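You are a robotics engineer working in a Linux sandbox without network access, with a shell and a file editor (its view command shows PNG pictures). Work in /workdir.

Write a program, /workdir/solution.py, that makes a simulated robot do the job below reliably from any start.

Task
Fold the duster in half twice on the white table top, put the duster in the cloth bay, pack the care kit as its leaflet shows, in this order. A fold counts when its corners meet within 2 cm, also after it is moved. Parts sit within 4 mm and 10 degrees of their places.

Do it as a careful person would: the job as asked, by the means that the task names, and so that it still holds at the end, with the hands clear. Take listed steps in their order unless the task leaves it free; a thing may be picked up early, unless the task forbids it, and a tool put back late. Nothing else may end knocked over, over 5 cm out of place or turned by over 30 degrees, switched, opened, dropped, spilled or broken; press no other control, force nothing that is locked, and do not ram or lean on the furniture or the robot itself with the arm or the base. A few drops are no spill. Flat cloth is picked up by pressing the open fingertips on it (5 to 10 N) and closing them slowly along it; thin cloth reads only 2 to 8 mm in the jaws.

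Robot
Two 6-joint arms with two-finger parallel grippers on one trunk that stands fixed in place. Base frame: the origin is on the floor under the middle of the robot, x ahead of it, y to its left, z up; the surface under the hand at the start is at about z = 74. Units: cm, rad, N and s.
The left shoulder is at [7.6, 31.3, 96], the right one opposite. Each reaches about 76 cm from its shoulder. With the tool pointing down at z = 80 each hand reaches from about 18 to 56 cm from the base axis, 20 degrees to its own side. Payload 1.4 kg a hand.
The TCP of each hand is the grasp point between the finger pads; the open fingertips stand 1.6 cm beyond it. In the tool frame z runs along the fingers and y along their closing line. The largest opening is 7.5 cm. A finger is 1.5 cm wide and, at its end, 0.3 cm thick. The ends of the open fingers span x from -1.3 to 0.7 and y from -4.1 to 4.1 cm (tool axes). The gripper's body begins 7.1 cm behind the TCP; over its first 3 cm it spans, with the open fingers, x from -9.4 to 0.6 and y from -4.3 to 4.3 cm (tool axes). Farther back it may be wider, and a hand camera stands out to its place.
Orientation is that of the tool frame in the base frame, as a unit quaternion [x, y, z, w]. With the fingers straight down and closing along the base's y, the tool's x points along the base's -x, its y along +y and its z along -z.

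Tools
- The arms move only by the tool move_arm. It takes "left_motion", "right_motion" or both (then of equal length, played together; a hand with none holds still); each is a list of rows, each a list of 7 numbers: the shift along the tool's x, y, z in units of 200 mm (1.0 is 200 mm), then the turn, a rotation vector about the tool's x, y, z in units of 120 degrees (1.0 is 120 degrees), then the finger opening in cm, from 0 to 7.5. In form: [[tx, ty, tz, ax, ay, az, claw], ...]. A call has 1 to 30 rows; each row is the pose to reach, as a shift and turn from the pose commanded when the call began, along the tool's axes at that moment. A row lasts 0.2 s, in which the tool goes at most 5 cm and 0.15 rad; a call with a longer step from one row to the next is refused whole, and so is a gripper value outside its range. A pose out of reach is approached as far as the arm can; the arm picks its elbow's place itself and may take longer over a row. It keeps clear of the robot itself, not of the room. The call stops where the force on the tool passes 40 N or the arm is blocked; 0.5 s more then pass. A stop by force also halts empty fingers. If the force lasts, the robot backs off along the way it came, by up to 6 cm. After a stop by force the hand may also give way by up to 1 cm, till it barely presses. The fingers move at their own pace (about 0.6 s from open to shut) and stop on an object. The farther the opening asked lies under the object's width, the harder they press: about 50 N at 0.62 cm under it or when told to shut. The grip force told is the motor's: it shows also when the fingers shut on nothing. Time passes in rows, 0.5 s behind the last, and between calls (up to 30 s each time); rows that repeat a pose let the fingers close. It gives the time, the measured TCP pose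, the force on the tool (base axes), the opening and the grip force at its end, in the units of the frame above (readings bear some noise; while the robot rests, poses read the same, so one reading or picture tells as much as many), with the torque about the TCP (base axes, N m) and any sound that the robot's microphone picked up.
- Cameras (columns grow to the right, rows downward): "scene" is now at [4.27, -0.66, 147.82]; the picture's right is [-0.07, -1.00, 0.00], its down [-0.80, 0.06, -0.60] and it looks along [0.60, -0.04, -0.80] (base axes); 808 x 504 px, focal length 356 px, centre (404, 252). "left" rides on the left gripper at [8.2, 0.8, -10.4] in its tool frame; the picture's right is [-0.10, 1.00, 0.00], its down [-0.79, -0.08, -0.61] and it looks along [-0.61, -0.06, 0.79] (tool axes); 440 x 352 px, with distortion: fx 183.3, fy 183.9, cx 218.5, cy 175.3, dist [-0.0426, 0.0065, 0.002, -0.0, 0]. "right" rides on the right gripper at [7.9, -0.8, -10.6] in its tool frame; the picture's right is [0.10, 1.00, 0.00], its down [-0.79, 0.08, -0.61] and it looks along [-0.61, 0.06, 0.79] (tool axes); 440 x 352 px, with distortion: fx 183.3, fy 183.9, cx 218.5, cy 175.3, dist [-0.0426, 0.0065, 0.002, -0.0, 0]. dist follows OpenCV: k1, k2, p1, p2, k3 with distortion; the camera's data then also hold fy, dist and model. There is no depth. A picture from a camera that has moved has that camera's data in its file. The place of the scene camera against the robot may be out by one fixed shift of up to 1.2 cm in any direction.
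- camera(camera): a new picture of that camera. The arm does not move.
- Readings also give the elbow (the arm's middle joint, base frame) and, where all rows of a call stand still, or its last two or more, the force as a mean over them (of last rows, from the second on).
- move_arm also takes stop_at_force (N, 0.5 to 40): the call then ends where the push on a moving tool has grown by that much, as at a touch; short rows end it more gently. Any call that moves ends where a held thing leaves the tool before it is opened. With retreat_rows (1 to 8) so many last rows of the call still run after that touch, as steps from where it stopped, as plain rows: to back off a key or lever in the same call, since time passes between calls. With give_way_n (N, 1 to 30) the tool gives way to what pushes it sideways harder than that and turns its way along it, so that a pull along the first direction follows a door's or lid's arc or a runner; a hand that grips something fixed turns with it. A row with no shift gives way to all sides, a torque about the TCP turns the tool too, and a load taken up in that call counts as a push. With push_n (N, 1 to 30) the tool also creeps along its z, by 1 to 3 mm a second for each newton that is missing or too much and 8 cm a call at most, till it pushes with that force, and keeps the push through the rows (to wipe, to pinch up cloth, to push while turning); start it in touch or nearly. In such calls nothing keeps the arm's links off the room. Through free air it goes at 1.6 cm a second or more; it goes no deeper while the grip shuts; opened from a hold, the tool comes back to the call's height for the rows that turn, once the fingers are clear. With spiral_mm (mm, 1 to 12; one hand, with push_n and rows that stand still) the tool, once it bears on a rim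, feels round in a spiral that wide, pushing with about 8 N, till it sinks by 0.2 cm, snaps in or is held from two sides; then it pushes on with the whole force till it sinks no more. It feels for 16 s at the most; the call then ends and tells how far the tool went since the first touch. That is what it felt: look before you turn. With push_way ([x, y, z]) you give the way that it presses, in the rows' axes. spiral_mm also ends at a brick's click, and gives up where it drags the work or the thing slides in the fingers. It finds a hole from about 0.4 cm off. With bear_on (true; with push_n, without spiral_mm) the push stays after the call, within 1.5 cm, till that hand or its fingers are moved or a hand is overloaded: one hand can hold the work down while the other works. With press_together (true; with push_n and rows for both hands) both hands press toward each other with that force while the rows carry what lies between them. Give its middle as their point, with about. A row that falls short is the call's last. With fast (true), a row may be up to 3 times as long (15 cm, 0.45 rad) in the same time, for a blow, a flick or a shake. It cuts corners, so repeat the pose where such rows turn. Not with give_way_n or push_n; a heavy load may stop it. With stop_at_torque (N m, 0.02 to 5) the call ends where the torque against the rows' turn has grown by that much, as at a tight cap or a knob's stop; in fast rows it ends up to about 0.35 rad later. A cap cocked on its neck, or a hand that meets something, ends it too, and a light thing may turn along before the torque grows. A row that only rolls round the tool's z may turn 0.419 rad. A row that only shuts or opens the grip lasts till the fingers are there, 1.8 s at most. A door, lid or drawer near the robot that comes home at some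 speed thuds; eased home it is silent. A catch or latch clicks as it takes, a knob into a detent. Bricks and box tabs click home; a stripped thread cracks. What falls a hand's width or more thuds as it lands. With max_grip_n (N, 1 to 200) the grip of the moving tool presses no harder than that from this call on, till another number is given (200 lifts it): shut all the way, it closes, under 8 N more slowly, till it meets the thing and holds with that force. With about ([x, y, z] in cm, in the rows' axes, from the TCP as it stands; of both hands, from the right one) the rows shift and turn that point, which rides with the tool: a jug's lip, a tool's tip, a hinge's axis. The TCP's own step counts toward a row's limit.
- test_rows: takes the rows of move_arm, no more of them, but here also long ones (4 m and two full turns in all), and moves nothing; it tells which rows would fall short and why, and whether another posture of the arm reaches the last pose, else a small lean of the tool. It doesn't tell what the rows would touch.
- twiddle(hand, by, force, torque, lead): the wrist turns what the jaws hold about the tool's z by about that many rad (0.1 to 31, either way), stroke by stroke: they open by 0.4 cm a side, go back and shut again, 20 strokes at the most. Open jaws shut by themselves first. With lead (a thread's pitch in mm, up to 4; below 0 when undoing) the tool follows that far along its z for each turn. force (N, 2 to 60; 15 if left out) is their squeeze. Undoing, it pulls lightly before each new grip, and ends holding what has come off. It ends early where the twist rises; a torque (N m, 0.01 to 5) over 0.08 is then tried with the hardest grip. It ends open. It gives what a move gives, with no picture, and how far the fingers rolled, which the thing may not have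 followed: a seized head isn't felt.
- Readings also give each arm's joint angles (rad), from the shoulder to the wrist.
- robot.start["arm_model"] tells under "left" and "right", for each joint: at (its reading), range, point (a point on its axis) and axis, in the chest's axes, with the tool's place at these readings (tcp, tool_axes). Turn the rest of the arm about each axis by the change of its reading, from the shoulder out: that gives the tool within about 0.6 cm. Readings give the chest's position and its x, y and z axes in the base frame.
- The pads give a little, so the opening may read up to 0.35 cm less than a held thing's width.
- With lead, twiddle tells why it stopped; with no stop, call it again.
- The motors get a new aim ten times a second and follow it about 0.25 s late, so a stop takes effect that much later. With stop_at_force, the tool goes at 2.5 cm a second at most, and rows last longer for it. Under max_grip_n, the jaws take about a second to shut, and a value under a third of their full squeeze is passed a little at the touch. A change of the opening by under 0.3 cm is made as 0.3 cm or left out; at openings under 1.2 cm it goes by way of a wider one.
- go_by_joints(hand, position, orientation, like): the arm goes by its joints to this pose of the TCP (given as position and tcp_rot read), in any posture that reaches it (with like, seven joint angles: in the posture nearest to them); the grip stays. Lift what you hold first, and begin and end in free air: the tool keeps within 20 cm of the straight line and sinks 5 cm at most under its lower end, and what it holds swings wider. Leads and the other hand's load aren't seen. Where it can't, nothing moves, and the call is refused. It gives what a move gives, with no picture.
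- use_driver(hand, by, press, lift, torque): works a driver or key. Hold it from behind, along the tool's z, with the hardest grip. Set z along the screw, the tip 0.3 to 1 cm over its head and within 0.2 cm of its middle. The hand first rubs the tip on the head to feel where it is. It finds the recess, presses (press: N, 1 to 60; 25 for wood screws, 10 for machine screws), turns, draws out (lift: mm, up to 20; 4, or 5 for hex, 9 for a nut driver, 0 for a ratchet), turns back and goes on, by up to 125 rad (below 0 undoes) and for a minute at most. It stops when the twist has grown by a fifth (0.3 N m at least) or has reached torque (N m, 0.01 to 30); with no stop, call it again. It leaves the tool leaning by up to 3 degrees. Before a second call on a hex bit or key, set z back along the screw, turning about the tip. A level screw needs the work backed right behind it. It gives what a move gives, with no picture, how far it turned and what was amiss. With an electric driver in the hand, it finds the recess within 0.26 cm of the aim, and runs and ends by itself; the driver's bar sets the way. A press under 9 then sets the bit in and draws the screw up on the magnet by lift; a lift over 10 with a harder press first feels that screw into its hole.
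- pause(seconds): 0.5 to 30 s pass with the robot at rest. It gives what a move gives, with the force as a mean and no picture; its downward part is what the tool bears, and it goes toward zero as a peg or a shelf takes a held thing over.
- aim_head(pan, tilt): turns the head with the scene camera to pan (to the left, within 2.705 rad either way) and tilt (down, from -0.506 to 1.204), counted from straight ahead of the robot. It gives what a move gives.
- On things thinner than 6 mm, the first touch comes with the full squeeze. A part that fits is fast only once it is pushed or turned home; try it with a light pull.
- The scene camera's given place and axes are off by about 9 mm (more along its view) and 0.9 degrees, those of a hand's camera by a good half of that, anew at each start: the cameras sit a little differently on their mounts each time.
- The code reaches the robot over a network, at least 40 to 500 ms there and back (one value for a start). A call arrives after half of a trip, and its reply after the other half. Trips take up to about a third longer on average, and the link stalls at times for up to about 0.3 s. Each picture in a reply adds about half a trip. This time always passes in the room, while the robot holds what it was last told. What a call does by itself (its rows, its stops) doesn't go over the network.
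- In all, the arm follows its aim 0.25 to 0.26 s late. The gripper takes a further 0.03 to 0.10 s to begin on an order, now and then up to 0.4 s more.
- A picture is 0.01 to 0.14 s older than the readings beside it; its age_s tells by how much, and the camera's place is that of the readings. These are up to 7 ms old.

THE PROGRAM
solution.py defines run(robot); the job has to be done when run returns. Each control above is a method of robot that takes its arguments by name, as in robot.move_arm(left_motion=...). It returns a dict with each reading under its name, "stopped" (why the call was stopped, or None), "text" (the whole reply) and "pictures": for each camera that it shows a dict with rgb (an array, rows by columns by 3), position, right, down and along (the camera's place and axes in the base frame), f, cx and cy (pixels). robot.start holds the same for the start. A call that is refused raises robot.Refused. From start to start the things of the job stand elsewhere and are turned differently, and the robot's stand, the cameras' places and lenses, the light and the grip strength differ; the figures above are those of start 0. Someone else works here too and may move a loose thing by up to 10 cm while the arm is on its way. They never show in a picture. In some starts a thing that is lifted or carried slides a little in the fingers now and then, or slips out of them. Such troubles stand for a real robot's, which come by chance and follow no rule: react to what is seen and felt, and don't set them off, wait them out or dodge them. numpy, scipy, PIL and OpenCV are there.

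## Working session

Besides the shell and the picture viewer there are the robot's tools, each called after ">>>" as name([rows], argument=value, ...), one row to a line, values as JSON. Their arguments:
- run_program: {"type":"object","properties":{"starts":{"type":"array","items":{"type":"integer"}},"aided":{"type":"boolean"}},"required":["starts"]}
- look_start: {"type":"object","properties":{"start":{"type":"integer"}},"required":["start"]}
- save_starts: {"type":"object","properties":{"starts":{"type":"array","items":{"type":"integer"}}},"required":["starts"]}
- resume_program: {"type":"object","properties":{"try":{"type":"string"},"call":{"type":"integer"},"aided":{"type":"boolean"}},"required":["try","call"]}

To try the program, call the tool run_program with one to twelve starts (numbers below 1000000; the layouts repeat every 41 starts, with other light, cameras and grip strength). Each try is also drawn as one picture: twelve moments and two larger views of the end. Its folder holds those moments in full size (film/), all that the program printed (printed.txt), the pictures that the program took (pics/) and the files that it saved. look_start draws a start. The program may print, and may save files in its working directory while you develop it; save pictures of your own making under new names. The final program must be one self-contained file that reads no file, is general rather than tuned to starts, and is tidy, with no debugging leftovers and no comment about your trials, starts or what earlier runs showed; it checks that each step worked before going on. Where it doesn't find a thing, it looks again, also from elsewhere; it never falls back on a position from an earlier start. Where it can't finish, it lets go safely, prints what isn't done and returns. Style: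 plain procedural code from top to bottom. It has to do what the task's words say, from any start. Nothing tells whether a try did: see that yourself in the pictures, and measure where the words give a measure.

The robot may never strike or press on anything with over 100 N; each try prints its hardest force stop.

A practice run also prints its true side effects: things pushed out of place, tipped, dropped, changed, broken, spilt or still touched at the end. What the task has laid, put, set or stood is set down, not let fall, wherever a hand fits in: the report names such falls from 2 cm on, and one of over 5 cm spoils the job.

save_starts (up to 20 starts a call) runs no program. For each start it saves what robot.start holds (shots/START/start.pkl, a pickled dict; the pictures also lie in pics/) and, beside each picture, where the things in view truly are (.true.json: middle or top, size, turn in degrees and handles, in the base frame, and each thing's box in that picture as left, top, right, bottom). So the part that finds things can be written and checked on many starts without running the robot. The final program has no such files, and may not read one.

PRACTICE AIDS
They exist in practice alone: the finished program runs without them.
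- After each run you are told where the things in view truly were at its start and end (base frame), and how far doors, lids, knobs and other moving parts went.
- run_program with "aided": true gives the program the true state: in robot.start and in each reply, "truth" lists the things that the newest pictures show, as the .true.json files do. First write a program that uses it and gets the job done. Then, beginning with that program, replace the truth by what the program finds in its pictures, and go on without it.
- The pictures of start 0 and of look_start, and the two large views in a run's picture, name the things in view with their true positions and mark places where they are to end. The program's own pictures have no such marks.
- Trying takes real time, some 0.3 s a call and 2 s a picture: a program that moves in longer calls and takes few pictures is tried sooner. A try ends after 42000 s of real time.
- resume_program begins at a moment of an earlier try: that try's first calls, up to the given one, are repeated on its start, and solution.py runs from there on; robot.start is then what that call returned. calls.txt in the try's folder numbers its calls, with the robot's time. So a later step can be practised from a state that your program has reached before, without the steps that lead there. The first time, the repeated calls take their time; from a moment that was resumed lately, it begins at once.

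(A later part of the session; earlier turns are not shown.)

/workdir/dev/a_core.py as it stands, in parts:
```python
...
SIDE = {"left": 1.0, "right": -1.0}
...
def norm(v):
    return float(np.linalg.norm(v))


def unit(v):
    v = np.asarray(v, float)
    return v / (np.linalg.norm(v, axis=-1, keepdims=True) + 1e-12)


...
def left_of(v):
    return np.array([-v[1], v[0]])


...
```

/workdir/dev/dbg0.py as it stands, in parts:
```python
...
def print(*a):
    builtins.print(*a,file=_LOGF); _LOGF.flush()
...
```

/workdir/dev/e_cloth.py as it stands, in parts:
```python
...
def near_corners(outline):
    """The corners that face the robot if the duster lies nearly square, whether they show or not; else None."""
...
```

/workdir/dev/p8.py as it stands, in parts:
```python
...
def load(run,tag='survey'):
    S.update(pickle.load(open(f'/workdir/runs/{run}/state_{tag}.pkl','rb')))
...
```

```bash
cd /workdir/dev && cat > t43.py <<'EOF'
"""head rectangle's virtual corners against the truth"""
from t34 import *
rows=[]
for d in sorted(glob.glob('/workdir/runs/'+sys.argv[1])):
    for f in sorted(glob.glob(d+'/o*.pkl')):
        o,t,g=pickle.load(open(f,'rb'))
        near=M.near_corners(o)
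        if not t or not near: continue
        C=np.array(t[0])+[*g,0]; ahead=M.unit(near['left']['inward']+near['right']['inward']); depth=np.ptp(o@ahead); across=np.ptp(o@M.left_of(ahead))
        s='%s %s %.2f depth %.1f across %.1f'%(d[-3:],f[-7:-4],t[1],depth,across)
        for far in (0,1):
            for h,c in near.items():
                tip=c['tip']+far*M.CLOTH*ahead; A=np.array([ahead*(1-2*far),-M.SIDE[h]*M.left_of(ahead)])
                k=np.linalg.norm(C[:,:2]-tip,axis=1).argmin(); e=A@(C[k,:2]-tip); ear=math.sqrt(2)*np.linalg.norm(o-tip,axis=1).min()
                s+=' | %d ear %.1f (%4.1f %4.1f z%.1f)'%(k,ear,*e,C[k,2]-74.1); rows.append((far,k%2,ear,*e,C[k,2]-74.1,depth))
        if len(sys.argv)>2: print(s)
R=np.array(rows)
for far in (0,1):
    Q=R[(R[:,0]==far)&(R[:,1]==0)&(R[:,6]>28)&(np.hypot(R[:,3],R[:,4])<2)]
    print(far,len(Q),np.median(Q[:,2:],0),Q[:,2:].std(0))
EOF
python3 t43.py '213_start[89][269]' 1 | cut -c1-170; python3 t43.py '213*'
```

```text
t82 035 0.80 depth 26.2 across 29.0 | 3 ear 3.5 ( 3.5  1.7 z0.0) | 0 ear 0.1 (-0.4 -0.2 z0.7) | 2 ear 5.7 ( 3.7  0.7 z3.7) | 1 ear 4.5 ( 3.7  3.6 z0.2)
t82 036 0.80 depth 26.2 across 29.0 | 3 ear 3.4 ( 3.4  1.6 z0.0) | 0 ear 0.1 (-0.4 -0.2 z0.7) | 2 ear 5.7 ( 3.7  0.7 z3.7) | 1 ear 4.5 ( 3.7  3.6 z0.2)
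t82 044 0.97 depth 29.6 across 29.7 | 2 ear 0.3 (-0.2 -0.1 z0.3) | 1 ear 2.6 ( 1.2  0.5 z2.0) | 3 ear 0.6 ( 0.8  0.6 z1.5) | 0 ear 0.1 (-0.3 -0.0 z0.0)
t82 045 0.97 depth 29.6 across 29.6 | 2 ear 0.3 (-0.2 -0.2 z0.3) | 1 ear 2.1 ( 0.8  0.2 z1.7) | 3 ear 0.6 ( 0.8  0.6 z1.5) | 0 ear 0.2 (-0.2 -0.1 z0.0)
t82 051 0.95 depth 29.4 across 29.6 | 2 ear 3.7 ( 1.7  0.2 z2.0) | 1 ear 4.1 ( 2.9  3.2 z1.3) | 3 ear 0.7 ( 1.3  0.4 z1.5) | 0 ear 0.4 ( 0.0 -0.0 z0.0)
t82 052 0.96 depth 29.5 across 29.4 | 2 ear 1.4 ( 0.2 -0.1 z1.4) | 1 ear 2.7 ( 0.9  1.6 z1.7) | 3 ear 0.6 ( 1.3  0.4 z1.5) | 0 ear 0.3 (-0.1 -0.1 z0.0)
t82 060 0.77 depth 24.1 across 29.6 | 3 ear 0.1 ( 1.3  0.2 z0.0) | 0 ear 1.3 ( 4.0  0.2 z0.0) | 2 ear 7.1 ( 6.5  1.0 z3.5) | 1 ear 7.5 ( 5.9  3.7 z0.3)
t82 068 0.83 depth 25.2 across 29.8 | 2 ear 0.3 (-0.8  0.3 z0.9) | 1 ear 4.0 ( 1.8  3.3 z2.0) | 3 ear 5.6 ( 5.5  1.5 z0.1) | 0 ear 5.9 ( 7.4  0.2 z0.6)
t82 069 0.82 depth 25.3 across 29.7 | 2 ear 0.4 (-0.7  0.3 z0.2) | 1 ear 4.0 ( 2.2  3.5 z0.4) | 3 ear 5.4 ( 5.5  1.5 z0.1) | 0 ear 5.8 ( 7.4  0.2 z0.6)
t82 079 0.92 depth 29.1 across 29.8 | 3 ear 3.2 ( 2.7  1.0 z0.3) | 0 ear 4.0 ( 4.3  0.8 z0.0) | 2 ear 0.4 ( 0.1 -0.1 z0.6) | 1 ear 4.0 ( 1.5  2.0 z0.0)
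t82 080 0.91 depth 28.7 across 29.4 | 3 ear 2.0 ( 2.5  1.4 z0.0) | 0 ear 3.6 ( 5.4  0.8 z0.0) | 2 ear 0.7 ( 0.5 -0.2 z0.6) | 1 ear 4.0 ( 1.6  2.1 z0.0)
t82 088 0.85 depth 26.4 across 29.5 | 2 ear 0.2 (-0.2 -0.4 z0.0) | 1 ear 4.1 ( 1.3  2.7 z0.2) | 3 ear 3.8 ( 4.5 -0.2 z0.0) | 0 ear 5.3 ( 6.8  0.4 z0.2)
t82 089 0.86 depth 26.4 across 29.7 | 2 ear 0.6 (-0.3  0.0 z0.0) | 1 ear 3.5 ( 1.4  2.0 z2.1) | 3 ear 3.9 ( 4.6 -0.1 z0.0) | 0 ear 5.1 ( 6.7  0.5 z0.1)
t82 157 0.75 depth 26.2 across 28.5 | 1 ear 2.5 ( 1.7  0.8 z0.0) | 2 ear 1.8 ( 0.6  1.3 z0.0) | 0 ear 7.3 ( 6.8  3.3 z0.0) | 3 ear 4.6 ( 4.1  2.7 z0.0)
t82 165 0.98 depth 29.6 across 29.7 | 0 ear 1.6 ( 0.3  0.7 z0.0) | 3 ear 0.6 (-0.3  0.3 z0.6) | 1 ear 3.3 ( 1.6  1.9 z0.9) | 2 ear 0.3 ( 0.2  0.1 z0.3)
t82 166 0.98 depth 29.6 across 29.7 | 0 ear 0.8 (-0.1  0.3 z0.0) | 3 ear 0.6 (-0.4  0.4 z0.6) | 1 ear 3.3 ( 1.5  1.9 z0.9) | 2 ear 0.3 ( 0.3  0.1 z0.3)
t82 211 0.79 depth 26.4 across 28.7 | 1 ear 4.4 ( 1.8  2.4 z0.0) | 2 ear 0.2 (-0.2 -0.2 z0.0) | 0 ear 5.2 ( 3.9  0.7 z0.0) | 3 ear 10.6 (10.0  8.6 z0.5)
t82 219 0.98 depth 29.7 across 29.8 | 0 ear 0.9 ( 0.4  0.1 z0.0) | 3 ear 2.5 ( 1.2  1.4 z2.0) | 1 ear 3.8 ( 2.1  2.2 z1.1) | 2 ear 0.2 ( 0.7 -0.2 z1.3)
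t82 220 0.98 depth 29.8 across 29.8 | 0 ear 1.1 ( 0.5  0.3 z0.0) | 3 ear 1.7 ( 0.6  0.4 z1.6) | 1 ear 3.7 ( 2.1  2.2 z1.1) | 2 ear 0.2 ( 0.5 -0.2 z1.3)
t82 230 0.98 depth 29.6 across 29.8 | 1 ear 3.3 ( 1.6  1.5 z0.0) | 2 ear 0.2 (-0.2 -0.3 z0.0) | 0 ear 0.2 (-0.0  0.3 z1.0) | 3 ear 0.3 (-0.3  0.1 z0.0)
t82 231 0.99 depth 29.7 across 29.7 | 1 ear 2.9 ( 1.9  2.2 z0.0) | 2 ear 0.3 (-0.1 -0.3 z0.0) | 0 ear 0.1 (-0.0  0.2 z1.0) | 3 ear 0.3 (-0.4  0.2 z0.0)
t82 239 0.96 depth 29.4 across 29.7 | 0 ear 0.6 (-0.4  0.3 z0.0) | 3 ear 0.6 (-0.3  0.3 z1.0) | 1 ear 1.9 ( 1.6  1.6 z1.1) | 2 ear 0.2 ( 0.4 -0.3 z1.0)
t86 032 0.99 depth 29.6 across 29.5 | 2 ear 0.9 (-0.5  0.4 z0.0) | 1 ear 2.7 ( 1.6  0.6 z0.0) | 3 ear 0.1 ( 0.1  0.3 z0.9) | 0 ear 1.0 ( 0.3 -0.3 z0.0)
t86 033 0.98 depth 29.9 across 29.7 | 2 ear 1.1 (-0.1  0.5 z0.0) | 1 ear 3.7 ( 1.9  1.3 z0.0) | 3 ear 0.1 (-0.1  0.3 z0.9) | 0 ear 0.7 (-0.3  0.1 z0.0)
t86 041 1.00 depth 29.7 across 29.7 | 3 ear 0.6 (-0.4  0.3 z0.0) | 0 ear 0.5 (-0.0 -0.3 z0.4) | 2 ear 0.2 (-0.4  0.0 z0.3) | 1 ear 3.4 ( 2.6  2.2 z1.5)
t86 051 0.99 depth 29.6 across 29.6 | 2 ear 0.3 (-0.1 -0.2 z0.0) | 1 ear 3.4 ( 3.2  3.3 z0.0) | 3 ear 0.7 ( 0.0  1.0 z1.0) | 0 ear 0.6 (-0.0 -0.2 z0.0)
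t86 052 0.99 depth 29.6 across 29.6 | 2 ear 0.3 (-0.0 -0.2 z0.0) | 1 ear 3.6 ( 3.3  3.2 z0.0) | 3 ear 0.6 ( 0.0  1.0 z1.0) | 0 ear 0.6 (-0.1 -0.2 z0.0)
t86 060 0.99 depth 29.8 across 29.8 | 3 ear 1.6 (-0.2  1.3 z0.0) | 0 ear 0.4 (-0.1 -0.3 z0.4) | 2 ear 0.1 (-0.2 -0.2 z0.5) | 1 ear 3.6 ( 2.7  2.7 z1.5)
t86 061 0.99 depth 29.8 across 29.8 | 3 ear 1.4 (-0.4  1.1 z0.0) | 0 ear 0.4 (-0.1 -0.3 z0.4) | 2 ear 0.2 (-0.2 -0.2 z0.5) | 1 ear 3.6 ( 2.7  2.7 z1.5)
t86 071 0.99 depth 29.8 across 29.8 | 2 ear 0.2 ( 0.0 -0.4 z0.0) | 1 ear 3.4 ( 3.3  3.3 z0.0) | 3 ear 0.8 (-0.3  0.9 z1.0) | 0 ear 0.7 ( 0.0 -0.2 z0.0)
t86 072 0.99 depth 30.0 across 29.7 | 2 ear 0.1 (-0.0 -0.4 z0.0) | 1 ear 3.5 ( 3.5  3.3 z0.0) | 3 ear 0.5 (-0.3  0.6 z1.0) | 0 ear 0.7 (-0.2  0.0 z0.0)
t86 080 0.96 depth 29.5 across 29.9 | 3 ear 0.7 (-0.6  0.6 z0.0) | 0 ear 0.8 ( 0.2 -0.1 z0.7) | 2 ear 0.2 ( 0.2 -0.2 z0.8) | 1 ear 4.1 ( 3.0  2.9 z1.5)
t86 090 0.97 depth 30.1 across 29.7 | 2 ear 0.3 ( 0.0 -0.3 z0.0) | 1 ear 3.7 ( 3.5  3.3 z0.0) | 3 ear 0.0 (-0.5  0.5 z0.8) | 0 ear 0.5 (-0.4 -0.1 z0.0)
t86 091 0.99 depth 30.0 across 29.9 | 2 ear 0.6 ( 0.2 -0.2 z0.0) | 1 ear 3.6 ( 3.3  3.4 z0.0) | 3 ear 0.4 (-0.4  0.8 z0.8) | 0 ear 0.6 (-0.5  0.0 z0.0)
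t86 099 1.00 depth 30.1 across 29.9 | 3 ear 0.8 ( 0.2  0.2 z0.0) | 0 ear 1.0 (-0.4  0.5 z0.5) | 2 ear 0.4 (-0.6 -0.1 z0.5) | 1 ear 3.3 ( 1.8  2.1 z1.3)
t86 109 1.00 depth 29.8 across 29.9 | 2 ear 0.2 (-0.1 -0.3 z0.0) | 1 ear 3.7 ( 1.7  1.6 z0.0) | 3 ear 1.0 ( 0.0  1.1 z0.9) | 0 ear 0.6 (-0.3 -0.1 z0.0)
t86 110 1.00 depth 30.0 across 29.8 | 2 ear 0.3 (-0.0 -0.3 z0.0) | 1 ear 3.5 ( 1.8  1.6 z0.0) | 3 ear 0.7 (-0.3  1.1 z0.9) | 0 ear 0.5 (-0.5 -0.0 z0.0)
t86 118 1.00 depth 29.9 across 29.8 | 3 ear 1.0 (-0.2  0.8 z0.0) | 0 ear 0.8 (-0.1  0.1 z0.7) | 2 ear 0.4 (-0.6 -0.3 z0.5) | 1 ear 3.3 ( 2.3  2.7 z1.6)
t86 128 0.98 depth 29.8 across 29.8 | 2 ear 0.4 ( 0.0 -0.4 z0.0) | 1 ear 4.0 ( 3.6  3.4 z0.0) | 3 ear 1.2 ( 0.1  1.3 z0.9) | 0 ear 0.4 (-0.1 -0.3 z0.0)
t86 129 0.99 depth 30.0 across 29.9 | 2 ear 0.1 ( 0.0 -0.3 z0.0) | 1 ear 3.8 ( 3.4  3.3 z0.0) | 3 ear 1.1 (-0.2  1.3 z0.9) | 0 ear 0.4 (-0.4 -0.2 z0.0)
t86 137 1.00 depth 29.9 across 30.0 | 3 ear 1.5 (-0.2  1.3 z0.0) | 0 ear 0.4 (-0.1 -0.4 z0.2) | 2 ear 0.4 (-0.3 -0.3 z0.5) | 1 ear 1.2 ( 0.6  1.4 z1.5)
t86 138 1.00 depth 29.9 across 30.0 | 3 ear 1.7 (-0.1  1.3 z0.0) | 0 ear 0.4 (-0.1 -0.4 z0.2) | 2 ear 0.5 (-0.4 -0.3 z0.5) | 1 ear 1.2 ( 0.6  1.3 z1.5)
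t86 148 0.99 depth 29.9 across 29.8 | 2 ear 0.3 (-0.1 -0.2 z0.0) | 1 ear 2.2 ( 0.6  1.2 z0.0) | 3 ear 1.1 (-0.1  1.1 z1.1) | 0 ear 0.7 (-0.1 -0.2 z0.0)
t86 149 1.00 depth 30.3 across 29.8 | 2 ear 0.2 (-0.0 -0.4 z0.0) | 1 ear 3.6 ( 1.6  1.5 z0.0) | 3 ear 0.9 (-0.3  1.1 z1.1) | 0 ear 0.6 (-0.3 -0.2 z0.0)
t86 157 0.98 depth 29.9 across 29.8 | 3 ear 1.3 (-0.2  0.9 z0.0) | 0 ear 0.4 (-0.1 -0.2 z0.4) | 2 ear 0.4 (-0.3 -0.3 z0.6) | 1 ear 0.6 ( 0.3  0.7 z0.8)
t86 223 0.83 depth 25.0 across 30.0 | 2 ear 0.2 (-0.5 -0.4 z0.0) | 1 ear 4.7 ( 1.4  2.3 z0.0) | 3 ear 6.3 ( 7.7  0.7 z1.9) | 0 ear 6.3 ( 7.0  0.6 z2.0)
t86 224 0.84 depth 25.0 across 29.9 | 2 ear 0.2 (-0.5 -0.4 z0.0) | 1 ear 4.5 ( 1.5  2.4 z0.0) | 3 ear 6.4 ( 7.7  0.7 z1.9) | 0 ear 6.3 ( 7.0  0.6 z2.0)
t86 232 0.98 depth 30.3 across 29.9 | 3 ear 0.8 ( 0.0 -0.1 z0.2) | 0 ear 0.7 ( 0.1 -0.0 z0.4) | 2 ear 0.4 (-0.7 -0.3 z0.6) | 1 ear 4.4 ( 2.9  3.0 z1.3)
t86 242 0.99 depth 30.1 across 29.9 | 2 ear 0.1 (-0.2 -0.3 z0.0) | 1 ear 4.4 ( 3.8  3.4 z0.0) | 3 ear 0.8 (-0.5  0.7 z0.7) | 0 ear 0.3 (-0.3 -0.2 z0.0)
t86 243 1.00 depth 30.2 across 29.7 | 2 ear 0.2 (-0.3 -0.3 z0.0) | 1 ear 4.3 ( 3.8  3.3 z0.0) | 3 ear 0.6 (-0.5  0.6 z0.7) | 0 ear 0.3 (-0.4 -0.1 z0.0)
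t86 251 0.97 depth 29.9 across 30.2 | 3 ear 1.4 (-0.7  1.0 z0.0) | 0 ear 0.7 (-0.1 -0.3 z0.8) | 2 ear 0.3 (-0.0 -0.2 z0.8) | 1 ear 3.4 ( 3.1  3.0 z0.8)
t86 261 0.98 depth 30.1 across 29.7 | 2 ear 0.1 (-0.3 -0.3 z0.0) | 1 ear 4.7 ( 3.8  3.3 z0.1) | 3 ear 0.1 (-0.0 -0.2 z0.5) | 0 ear 0.4 (-0.5 -0.1 z0.0)
t86 262 0.98 depth 30.1 across 29.7 | 2 ear 0.1 (-0.3 -0.3 z0.0) | 1 ear 4.4 ( 3.8  3.3 z0.2) | 3 ear 0.1 (-0.0 -0.2 z0.5) | 0 ear 0.4 (-0.5 -0.1 z0.0)
t86 270 0.96 depth 30.3 across 29.6 | 3 ear 0.6 (-0.1 -0.0 z0.0) | 0 ear 4.0 ( 3.5  0.6 z0.0) | 2 ear 0.3 (-0.6 -0.1 z0.7) | 1 ear 3.6 ( 3.5  2.7 z1.3)
t86 271 0.97 depth 30.1 across 29.4 | 3 ear 0.4 (-0.2 -0.0 z0.0) | 0 ear 3.3 ( 2.3  0.1 z0.0) | 2 ear 0.3 (-0.6 -0.1 z0.7) | 1 ear 3.4 ( 3.5  2.7 z1.3)
t86 279 0.93 depth 30.1 across 29.4 | 2 ear 0.1 (-0.3 -0.2 z0.0) | 1 ear 6.1 (-0.0  5.1 z0.0) | 3 ear 0.3 (-0.5  0.0 z0.5) | 0 ear 2.7 ( 1.7 -0.4 z0.0)
t86 280 0.96 depth 30.0 across 29.5 | 2 ear 0.2 (-0.5 -0.0 z0.0) | 1 ear 4.0 (-0.5  3.8 z0.0) | 3 ear 0.2 (-0.3  0.1 z0.5) | 0 ear 2.2 ( 1.3 -0.4 z0.0)
t86 288 0.98 depth 30.1 across 29.8 | 3 ear 0.4 ( 0.0 -0.1 z0.0) | 0 ear 2.2 ( 1.0  0.0 z1.2) | 2 ear 0.4 (-0.2 -0.2 z1.0) | 1 ear 1.3 ( 1.4  1.2 z1.8)
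t89 050 0.70 depth 25.6 across 27.5 | 2 ear 1.1 ( 0.2 -0.3 z0.9) | 1 ear 4.9 ( 5.3  3.1 z0.0) | 3 ear 5.5 ( 5.1 -0.9 z0.0) | 0 ear 8.4 ( 8.8  2.4 z0.0)
t89 058 0.94 depth 29.7 across 29.3 | 3 ear 0.6 ( 0.3 -0.1 z0.0) | 0 ear 0.4 ( 0.1 -0.5 z0.1) | 2 ear 0.1 (-0.0  0.2 z0.6) | 1 ear 4.9 ( 4.4  3.4 z2.9)
t89 068 0.95 depth 29.9 across 29.5 | 2 ear 3.2 ( 3.9  0.5 z0.0) | 1 ear 4.3 ( 3.7  3.7 z0.0) | 3 ear 1.3 ( 2.1  0.8 z2.1) | 0 ear 0.2 (-0.1 -0.1 z1.1)
t89 069 0.96 depth 29.8 across 29.4 | 2 ear 0.8 ( 0.1  0.5 z0.0) | 1 ear 4.0 ( 3.4  3.7 z0.0) | 3 ear 1.4 ( 2.1  0.9 z2.1) | 0 ear 0.3 (-0.1 -0.2 z1.1)
t89 077 0.98 depth 29.6 across 29.5 | 3 ear 1.2 ( 1.0 -0.1 z0.0) | 0 ear 0.5 ( 0.0 -0.2 z0.0) | 2 ear 0.8 (-0.0  0.5 z0.0) | 1 ear 0.3 ( 0.2 -0.4 z1.0)
t89 099 0.92 depth 29.5 across 29.5 | 2 ear 1.3 (-0.3  1.2 z0.0) | 1 ear 6.9 ( 6.7  1.1 z0.0) | 3 ear 1.4 ( 0.8  1.2 z1.7) | 0 ear 0.1 ( 0.1 -0.4 z0.3)
t89 100 0.93 depth 29.5 across 29.5 | 2 ear 1.3 (-0.3  1.2 z0.0) | 1 ear 3.5 ( 4.1  0.1 z0.0) | 3 ear 1.4 ( 0.8  1.2 z1.7) | 0 ear 0.1 ( 0.0 -0.4 z0.3)
t89 110 0.96 depth 29.5 across 30.0 | 3 ear 1.4 ( 0.2  0.8 z0.4) | 0 ear 2.4 ( 3.2  0.1 z0.0) | 2 ear 0.4 ( 0.3  0.2 z0.6) | 1 ear 1.1 ( 2.1  0.7 z1.6)
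t89 111 0.97 depth 29.7 across 29.9 | 3 ear 1.4 ( 0.4  0.7 z0.3) | 0 ear 2.3 ( 3.1  0.0 z0.0) | 2 ear 0.2 ( 0.1  0.2 z0.6) | 1 ear 0.8 ( 1.8  0.6 z1.6)
t89 121 0.88 depth 26.7 across 29.9 | 2 ear 0.2 (-0.3  0.2 z0.0) | 1 ear 3.6 ( 3.7  0.7 z0.0) | 3 ear 3.8 ( 5.6  0.4 z0.4) | 0 ear 4.6 ( 6.1  0.4 z0.1)
t89 122 0.87 depth 26.4 across 30.0 | 2 ear 0.2 (-0.2  0.2 z0.0) | 1 ear 4.7 ( 4.6  2.0 z0.5) | 3 ear 3.9 ( 5.7  0.4 z0.4) | 0 ear 4.4 ( 6.0  0.5 z0.1)
t89 130 0.80 depth 26.2 across 29.8 | 3 ear 2.5 ( 3.2  0.8 z0.0) | 0 ear 3.5 ( 3.7  1.1 z0.0) | 2 ear 4.2 ( 5.9 -0.1 z0.8) | 1 ear 6.9 ( 7.0  1.9 z0.0)
t89 131 0.79 depth 25.2 across 29.5 | 3 ear 0.9 ( 2.3  0.2 z0.0) | 0 ear 2.8 ( 4.6  0.8 z0.2) | 2 ear 5.5 ( 6.6 -0.2 z0.8) | 1 ear 7.2 ( 7.2  1.9 z0.0)
t89 139 0.79 depth 24.0 across 29.6 | 2 ear 0.1 ( 1.3  0.1 z0.0) | 1 ear 0.7 ( 1.8  0.3 z0.6) | 3 ear 7.2 ( 7.9  0.4 z0.9) | 0 ear 7.7 ( 8.4  0.1 z0.1)
t89 149 0.81 depth 23.5 across 30.0 | 3 ear 0.1 ( 1.4  0.2 z0.0) | 0 ear 0.4 ( 1.4  0.3 z0.0) | 2 ear 8.1 ( 9.1  0.3 z0.3) | 1 ear 8.0 ( 7.5  1.1 z0.1)
t89 182 0.91 depth 29.2 across 29.7 | 2 ear 3.4 ( 3.9  0.9 z0.0) | 1 ear 0.2 ( 0.1 -0.3 z0.0) | 3 ear 7.4 ( 6.6  2.6 z0.0) | 0 ear 0.5 (-0.1 -0.3 z0.0)
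t89 183 0.92 depth 29.1 across 29.6 | 2 ear 1.8 ( 2.7  0.3 z0.0) | 1 ear 0.4 ( 0.0 -0.1 z0.0) | 3 ear 7.2 ( 6.4  2.5 z0.0) | 0 ear 0.5 (-0.0 -0.4 z0.0)
t89 193 0.86 depth 26.2 across 29.8 | 3 ear 3.5 ( 3.9  1.0 z0.0) | 0 ear 0.0 (-0.3 -0.4 z0.0) | 2 ear 5.0 ( 6.5  0.3 z0.1) | 1 ear 4.1 ( 4.6 -0.0 z0.1)
t89 194 0.86 depth 26.3 across 29.7 | 3 ear 3.1 ( 3.7  0.9 z0.0) | 0 ear 0.0 (-0.2 -0.4 z0.0) | 2 ear 4.9 ( 6.5  0.3 z0.1) | 1 ear 4.0 ( 4.6 -0.0 z0.1)
t89 204 0.84 depth 26.5 across 29.6 | 2 ear 2.1 ( 2.7  0.6 z0.0) | 1 ear 2.9 ( 3.3  0.5 z0.0) | 3 ear 6.0 ( 5.9  1.7 z0.1) | 0 ear 3.9 ( 5.1 -0.5 z0.2)
t89 205 0.84 depth 25.8 across 29.9 | 2 ear 1.5 ( 2.6  0.5 z0.0) | 1 ear 2.0 ( 2.8  0.5 z0.0) | 3 ear 5.9 ( 5.9  1.5 z0.1) | 0 ear 4.6 ( 5.7 -0.4 z0.2)
t89 215 0.82 depth 23.7 across 29.9 | 3 ear 0.2 ( 1.4  0.6 z0.6) | 0 ear 0.1 ( 1.5 -0.4 z0.0) | 2 ear 8.0 ( 8.6  0.5 z0.1) | 1 ear 7.7 ( 7.2  1.5 z0.1)
t89 225 0.84 depth 25.8 across 29.9 | 2 ear 2.2 ( 2.8  0.9 z0.0) | 1 ear 2.2 ( 2.7  1.0 z0.0) | 3 ear 4.7 ( 5.4  0.6 z0.1) | 0 ear 5.6 ( 6.9  0.1 z0.1)
t89 226 0.82 depth 25.4 across 30.0 | 2 ear 1.5 ( 2.3  1.1 z0.0) | 1 ear 2.1 ( 3.0  0.8 z0.1) | 3 ear 5.4 ( 5.8  0.5 z0.1) | 0 ear 5.6 ( 7.1  0.2 z0.1)
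t89 236 0.82 depth 24.9 across 29.9 | 3 ear 0.3 ( 1.5  0.4 z0.3) | 0 ear 0.1 ( 1.3  0.0 z0.0) | 2 ear 8.0 ( 8.2  1.0 z0.3) | 1 ear 5.9 ( 5.5 -0.4 z0.0)
t89 246 0.82 depth 24.9 across 29.8 | 2 ear 0.9 ( 1.7  0.9 z0.0) | 1 ear 2.2 ( 2.7  0.4 z1.0) | 3 ear 5.9 ( 6.2  0.6 z0.1) | 0 ear 6.7 ( 7.9  0.1 z0.1)
t92 047 0.96 depth 29.7 across 29.8 | 0 ear 0.5 ( 0.0  0.2 z0.4) | 1 ear 2.8 ( 0.9  1.5 z1.5) | 3 ear 0.4 ( 0.1  0.5 z0.0) | 2 ear 1.0 ( 0.1  0.3 z0.1)
t92 048 0.96 depth 30.0 across 29.8 | 0 ear 0.7 ( 0.1  0.2 z0.3) | 1 ear 3.0 ( 1.2  1.5 z0.8) | 3 ear 0.3 (-0.2  0.5 z0.0) | 2 ear 1.0 (-0.3  0.4 z0.1)
t92 056 0.86 depth 26.1 across 29.8 | 3 ear 1.0 ( 0.0  0.3 z1.0) | 2 ear 1.0 (-0.2  0.4 z0.0) | 0 ear 5.4 ( 6.5  0.1 z1.2) | 1 ear 5.9 ( 7.5  1.5 z1.4)
t92 066 0.95 depth 29.5 across 30.0 | 0 ear 0.6 ( 0.2 -0.1 z0.9) | 1 ear 2.7 ( 1.1  1.6 z1.3) | 3 ear 1.6 (-0.0  1.6 z0.0) | 2 ear 0.2 ( 0.3 -0.3 z0.7)
t92 067 0.96 depth 29.7 across 29.9 | 0 ear 0.6 ( 0.3 -0.1 z1.0) | 1 ear 1.3 (-0.0  0.8 z1.0) | 3 ear 1.4 (-0.1  1.5 z0.0) | 2 ear 0.3 ( 0.1 -0.2 z0.6)
t92 078 0.86 depth 27.9 across 30.0 | 3 ear 1.5 (-0.1  1.3 z0.8) | 2 ear 0.4 ( 0.1 -0.6 z0.0) | 0 ear 1.8 ( 1.6 -0.1 z1.6) | 1 ear 6.7 ( 8.5  3.5 z1.2)
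t92 079 0.86 depth 27.9 across 30.0 | 3 ear 1.0 (-0.4  1.0 z0.4) | 2 ear 0.4 ( 0.1 -0.6 z0.0) | 0 ear 2.0 ( 1.6 -0.1 z1.6) | 1 ear 6.7 ( 8.5  3.5 z1.2)
t92 089 0.98 depth 30.0 across 30.1 | 0 ear 0.6 ( 0.3 -0.1 z0.6) | 1 ear 3.4 ( 1.5  2.3 z1.2) | 3 ear 0.8 ( 0.2  1.2 z0.2) | 2 ear 0.1 (-0.3 -0.1 z0.6)
t92 090 0.99 depth 30.0 across 30.0 | 0 ear 0.6 ( 0.3 -0.1 z0.6) | 1 ear 2.7 ( 0.5  1.5 z1.3) | 3 ear 0.7 ( 0.1  1.2 z0.2) | 2 ear 0.2 (-0.3 -0.1 z0.6)
t92 099 0.87 depth 26.2 across 30.0 | 3 ear 1.0 (-0.2  0.9 z1.0) | 2 ear 0.1 (-0.4 -0.2 z0.0) | 0 ear 4.6 ( 6.5  0.3 z1.0) | 1 ear 5.0 ( 6.1  1.7 z1.4)
t92 118 0.88 depth 28.1 across 29.6 | 3 ear 0.2 (-0.2  0.3 z0.0) | 2 ear 0.3 ( 0.1 -0.4 z0.0) | 0 ear 1.8 ( 2.3  0.2 z1.7) | 1 ear 4.1 ( 4.9  1.9 z1.7)
t92 128 0.99 depth 29.6 across 30.0 | 0 ear 0.5 ( 0.1  0.3 z0.7) | 1 ear 2.4 ( 1.4  1.3 z1.2) | 3 ear 0.7 ( 0.6  1.2 z1.0) | 2 ear 0.1 (-0.1 -0.2 z0.4)
t92 129 0.99 depth 29.6 across 30.0 | 0 ear 0.5 ( 0.1  0.3 z0.7) | 1 ear 1.3 ( 0.3  0.5 z1.1) | 3 ear 0.8 ( 0.6  1.2 z1.0) | 2 ear 0.2 (-0.1 -0.2 z0.4)
t92 200 0.79 depth 27.3 across 28.3 | 1 ear 1.5 ( 0.8  0.9 z0.0) | 0 ear 3.0 ( 1.3 -0.9 z0.8) | 2 ear 6.2 ( 4.2  6.6 z0.0) | 3 ear 6.1 ( 4.4  0.3 z0.0)
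t92 208 0.96 depth 29.5 across 29.8 | 2 ear 0.8 ( 0.0  0.4 z0.7) | 3 ear 1.2 ( 0.2  0.4 z1.3) | 1 ear 1.7 ( 0.4  1.8 z0.9) | 0 ear 0.2 ( 0.5 -0.4 z0.5)
t92 216 0.86 depth 26.1 across 29.8 | 1 ear 1.5 (-0.0  1.4 z0.0) | 0 ear 0.1 (-0.2 -0.4 z0.3) | 2 ear 4.5 ( 6.2  0.5 z1.9) | 3 ear 4.3 ( 6.1  0.4 z0.9)
t92 217 0.86 depth 26.1 across 29.7 | 1 ear 1.4 (-0.0  1.2 z0.0) | 0 ear 0.2 (-0.2 -0.4 z0.3) | 2 ear 4.5 ( 6.2  0.5 z1.8) | 3 ear 4.3 ( 6.1  0.4 z0.9)
t92 242 0.88 depth 26.6 across 30.0 | 2 ear 0.8 (-0.1  0.4 z0.9) | 3 ear 2.0 ( 1.0  0.5 z1.1) | 1 ear 3.6 ( 4.2  2.9 z2.5) | 0 ear 3.9 ( 6.1 -0.4 z0.2)
t99 022 0.82 depth 25.7 across 29.0 | 2 ear 0.8 ( 0.5 -0.3 z0.0) | 1 ear 2.4 ( 1.4  0.6 z0.2) | 3 ear 5.3 ( 6.9 -0.1 z1.6) | 0 ear 5.9 ( 6.9  0.1 z0.1)
t99 023 0.82 depth 25.8 across 29.0 | 2 ear 0.8 ( 0.5 -0.3 z0.0) | 1 ear 2.6 ( 1.6  0.4 z0.2) | 3 ear 5.3 ( 7.0 -0.2 z1.6) | 0 ear 5.9 ( 6.9  0.1 z0.1)
t99 033 0.99 depth 29.4 across 29.6 | 3 ear 0.1 (-0.2 -0.2 z0.5) | 0 ear 0.6 ( 0.0  0.1 z0.0) | 2 ear 0.2 ( 0.1 -0.2 z0.8) | 1 ear 1.0 (-0.1  0.3 z0.0)
t99 101 0.92 depth 29.1 across 29.6 | 2 ear 0.7 ( 0.4 -0.3 z0.0) | 3 ear 1.1 (-0.2  0.8 z0.0) | 1 ear 6.2 ( 3.9  2.5 z0.8) | 0 ear 0.9 (-0.2  0.3 z0.0)
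t99 193 0.98 depth 29.6 across 29.5 | 2 ear 0.6 (-0.7  0.4 z0.8) | 1 ear 0.6 ( 0.2 -0.2 z0.0) | 3 ear 0.5 ( 1.1  0.2 z1.4) | 0 ear 0.3 (-0.2 -0.3 z0.6)
0 61 [ 0.5 -0.  -0.2  0.  29.8] [0.6 0.3 0.4 0.4 0.3]
1 69 [ 0.4 -0.1 -0.2  0.3 29.8] [0.4 0.4 0.2 0.4 0.3]
0 121 [ 0.4 -0.  -0.1  0.  29.8] [0.5 0.4 0.4 0.4 0.3]
1 129 [ 0.3 -0.1 -0.2  0.3 29.8] [0.4 0.4 0.3 0.4 0.3]
```

```bash
cd /workdir/dev && grep -n -i "leaflet" a_core.py b_cal.py c_see.py d_parts.py; grep -n -A22 "^def obstacles\|^def clearance\|^def hand_points" *_*.py | grep "^[a-d]_\(core\|cal\|see\|parts\).py" | cut -d- -f3- | cut -c1-170; python3 - <<'EOF'
import json,glob
for s in range(31):
    f=glob.glob(f'/workdir/shots/{s}/pics/*scene*.true.json') or glob.glob(f'/workdir/shots/{s}/*scene*.true.json')
    T=json.load(open(f[0])); T=T if isinstance(T,list) else T.get('things',T)
    if s==0: print([t['name'] for t in T]); print([t for t in T if 'leaf' in t['name'] or 'table' in t['name']])
    print(s,[(t['name'][:8],t.get('middle') or t.get('top')) for t in T if 'leaf' in t['name'] or 'table' in t['name']])
EOF
```

```text
c_see.py:58:# The kit's parts in the leaflet's order, with the frame at their middle and z along their upright axis.
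d_parts.py:27:    things["leaflet"] = block((x + 8, y - 54, 70), (x + 34, y + 1, 101))
d_parts.py:76:    free = np.min([distances(places, thing) - 2 * (key == "leaflet") for key, thing in things.items()], 0) > 0.3
d_parts.py:493:    """Which stick belongs in which pocket: the leaflet's order, unless the labels in front of the pockets differ."""
d_parts.py:20:def obstacles(without=()):
    """Everything that a hand has to keep off, by name."""
    x, y = S["table"]
    things = {name: (pose, PARTS[name]["size"] / 2, PARTS[name]["round"]) for name, pose in S["parts"].items()}
    things["caddy"] = (raised(S["caddy"], 1.55), np.append(CADDY_HALF, 1.55), False)
    things["bay"] = (chain(S["caddy"], (np.array([BAY_X, 0, 2.0]), np.eye(3))), np.array([11.0, 11.0, 2.0]), False)
    things["plate"] = block((-20, -PLATE[1], 78), PLATE - [0.5, 0, 0.5])
    things["leaflet"] = block((x + 8, y - 54, 70), (x + 34, y + 1, 101))
    things["next table"] = block((0, y + 61, 70), (x + 40, y + 120, 78))
    if S["duster"] is not None:
        things["duster"] = S["duster"]
    return {name: thing for name, thing in things.items() if name not in without}


def distances(points, thing):
    (p, R), half, is_round = thing
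    q = (points - p) @ R
    over = np.abs(q) - half
    if is_round:
        over = np.stack([np.hypot(q[..., 0], q[..., 1]) - half[0], over[..., 2]], -1)
    return np.linalg.norm(np.maximum(over, 0), axis=-1) + np.minimum(over.max(-1), 0)


d_parts.py:43:def clearance(points, things):
    return min(float(distances(points, thing).min()) for thing in things.values())


d_parts.py:47:def hand_points(opening):
    """Points on the fingers, the gripper's body and its camera, in tool axes."""
    body = [[-4.4 + 5 * math.cos(a), 5 * math.sin(a), z] for a in np.arange(10) * math.pi / 5
            for z in (-7.1, -10.0, -14.0, -18.0)]
    rail = [[x, y, -7.1] for x in (0.6, -2.0, -4.5, -7.0) for y in np.linspace(-7, 7, 7)]
    camera = [[8.6 + x, y, -11.4 + z] for x in (-1.7, 1.7) for y in (-2.2, 0, 2.2) for z in (-1.7, 1.7)]
    return np.vstack([finger_points(opening, 1), finger_points(opening, -1), body, rail, camera, [[4.0, 0, -11.0]]])


def placed(points, pose):
    return pose[0] + points @ pose[1].T


def table_spots(step, border):
    x, y = S["table"]
    return grid((max(x - 34 + border, 17), y - 59 + border), (x + 34 - border, y + 59 - border), step)


def is_upright(pose):
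    return pose[1][2, 2] > 0.95


def search_part(name, views, near=None, stands=False):
['duster', 'white table top', 'cloth bay', 'worktop oil bottle', 'green beeswax tin', 'touch up pot', 'cork block', 'brown filler stick', 'white filler stick', 'black filler stick', 'yellow filler stick', 'care kit caddy', 'folded shorts', 'folded shorts']
[{'name': 'white table top', 'top': [56.0, -2.0, 74.0], 'size': [118.0, 68.0], 'yaw': -90.0}]
0 [('white ta', [56.0, -2.0, 74.0])]
1 [('white ta', [56.0, -7.0, 74.0])]
2 [('white ta', [61.0, -7.0, 74.0])]
3 [('white ta', [51.0, -12.0, 74.0])]
4 [('white ta', [51.0, -17.0, 74.0])]
5 [('white ta', [56.0, -12.0, 74.0])]
6 [('white ta', [51.0, -2.0, 74.0])]
7 [('white ta', [46.0, -7.0, 74.0]), ('care kit', None)]
8 [('white ta', [61.0, -12.0, 74.0])]
9 [('white ta', [51.0, -17.0, 74.0])]
10 [('white ta', [46.0, -7.0, 74.0]), ('care kit', None)]
11 [('white ta', [56.0, -12.0, 74.0])]
12 [('white ta', [51.0, -17.0, 74.0]), ('care kit', None)]
13 [('white ta', [56.0, -7.0, 74.0])]
14 [('white ta', [51.0, -2.0, 74.0])]
15 [('white ta', [56.0, -7.0, 74.0])]
16 [('white ta', [51.0, -2.0, 74.0])]
17 [('white ta', [61.0, 3.0, 74.0])]
18 [('white ta', [66.0, -2.0, 74.0])]
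19 [('white ta', [51.0, -12.0, 74.0])]
20 [('white ta', [61.0, 3.0, 74.0])]
21 [('white ta', [56.0, -17.0, 74.0])]
22 [('white ta', [56.0, -7.0, 74.0])]
23 [('white ta', [61.0, 3.0, 74.0])]
24 [('white ta', [51.0, -12.0, 74.0])]
25 [('white ta', [46.0, -12.0, 74.0]), ('care kit', None)]
26 [('white ta', [56.0, 3.0, 74.0])]
27 []
28 [('white ta', [51.0, -2.0, 74.0])]
29 []
30 [('white ta', [56.0, -17.0, 74.0])]
```

```bash
cd /workdir/dev && python3 - <<'EOF'
import cv2,glob,numpy as np
ims=[]
for s in (92,89):
    f=sorted(glob.glob(f'/workdir/runs/213_start{s}/film/*'))
    print(len(f),f[:3])
    for k in (5,7): ims.append(cv2.resize(cv2.imread(f[k]),(800,560)))
cv2.imwrite('/tmp/m.png',np.vstack([np.hstack(ims[:2]),np.hstack(ims[2:])]))
EOF
grep -n "pressed right" ../runs/213_start92/log.txt | head -8 | cut -c1-150; grep HELD ../runs/213_start92/log.txt | head -4
```

```text
12 ['/workdir/runs/213_start92/film/00_0s.png', '/workdir/runs/213_start92/film/01_496s.png', '/workdir/runs/213_start92/film/02_1154s.png']
12 ['/workdir/runs/213_start89/film/00_0s.png', '/workdir/runs/213_start89/film/01_487s.png', '/workdir/runs/213_start89/film/02_947s.png']
217:1061.3    pat pressed right [ 0.65 -0.44  0.12] [-2.2, 0.3, 4.7] False
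228:1086.5    pat pressed right [0.89 0.13 0.04] [-0.3, -1.6, 7.0] False
259:1146.9    pat pressed right [ 0.74 -0.65  0.08] [0.5, 1.6, 4.1] False
268:1162.9    pat pressed right [ 0.65 -0.21  0.1 ] [-1.6, 1.1, 3.2] False
302:1237.3    pat pressed right [0.53 0.04 0.09] [-1.7, 0.1, 3.0] False
311:1253.6    pat pressed right [ 0.59 -0.15  0.11] [-0.3, 0.2, 5.4] False
319:1277.0    pat pressed right [ 1.   0.1 -0. ] [0.5, -0.8, 7.6] False
368:1375.5    pat pressed right [ 0.49 -0.21  0.1 ] [-0.4, -0.1, 4.9] False
1043.3 HELD [52.68 10.74 76.49] [ 52.7  -14.45  76.1 ]
1128.8 HELD [52.37 10.37 76.34] [ 52.62 -13.28  76.42]
1219.0 HELD [52.33 12.07 76.02] [ 52.22 -14.99  75.8 ]
1357.5 HELD [52.1  11.88 75.93] [ 52.59 -14.67  75.75]
```

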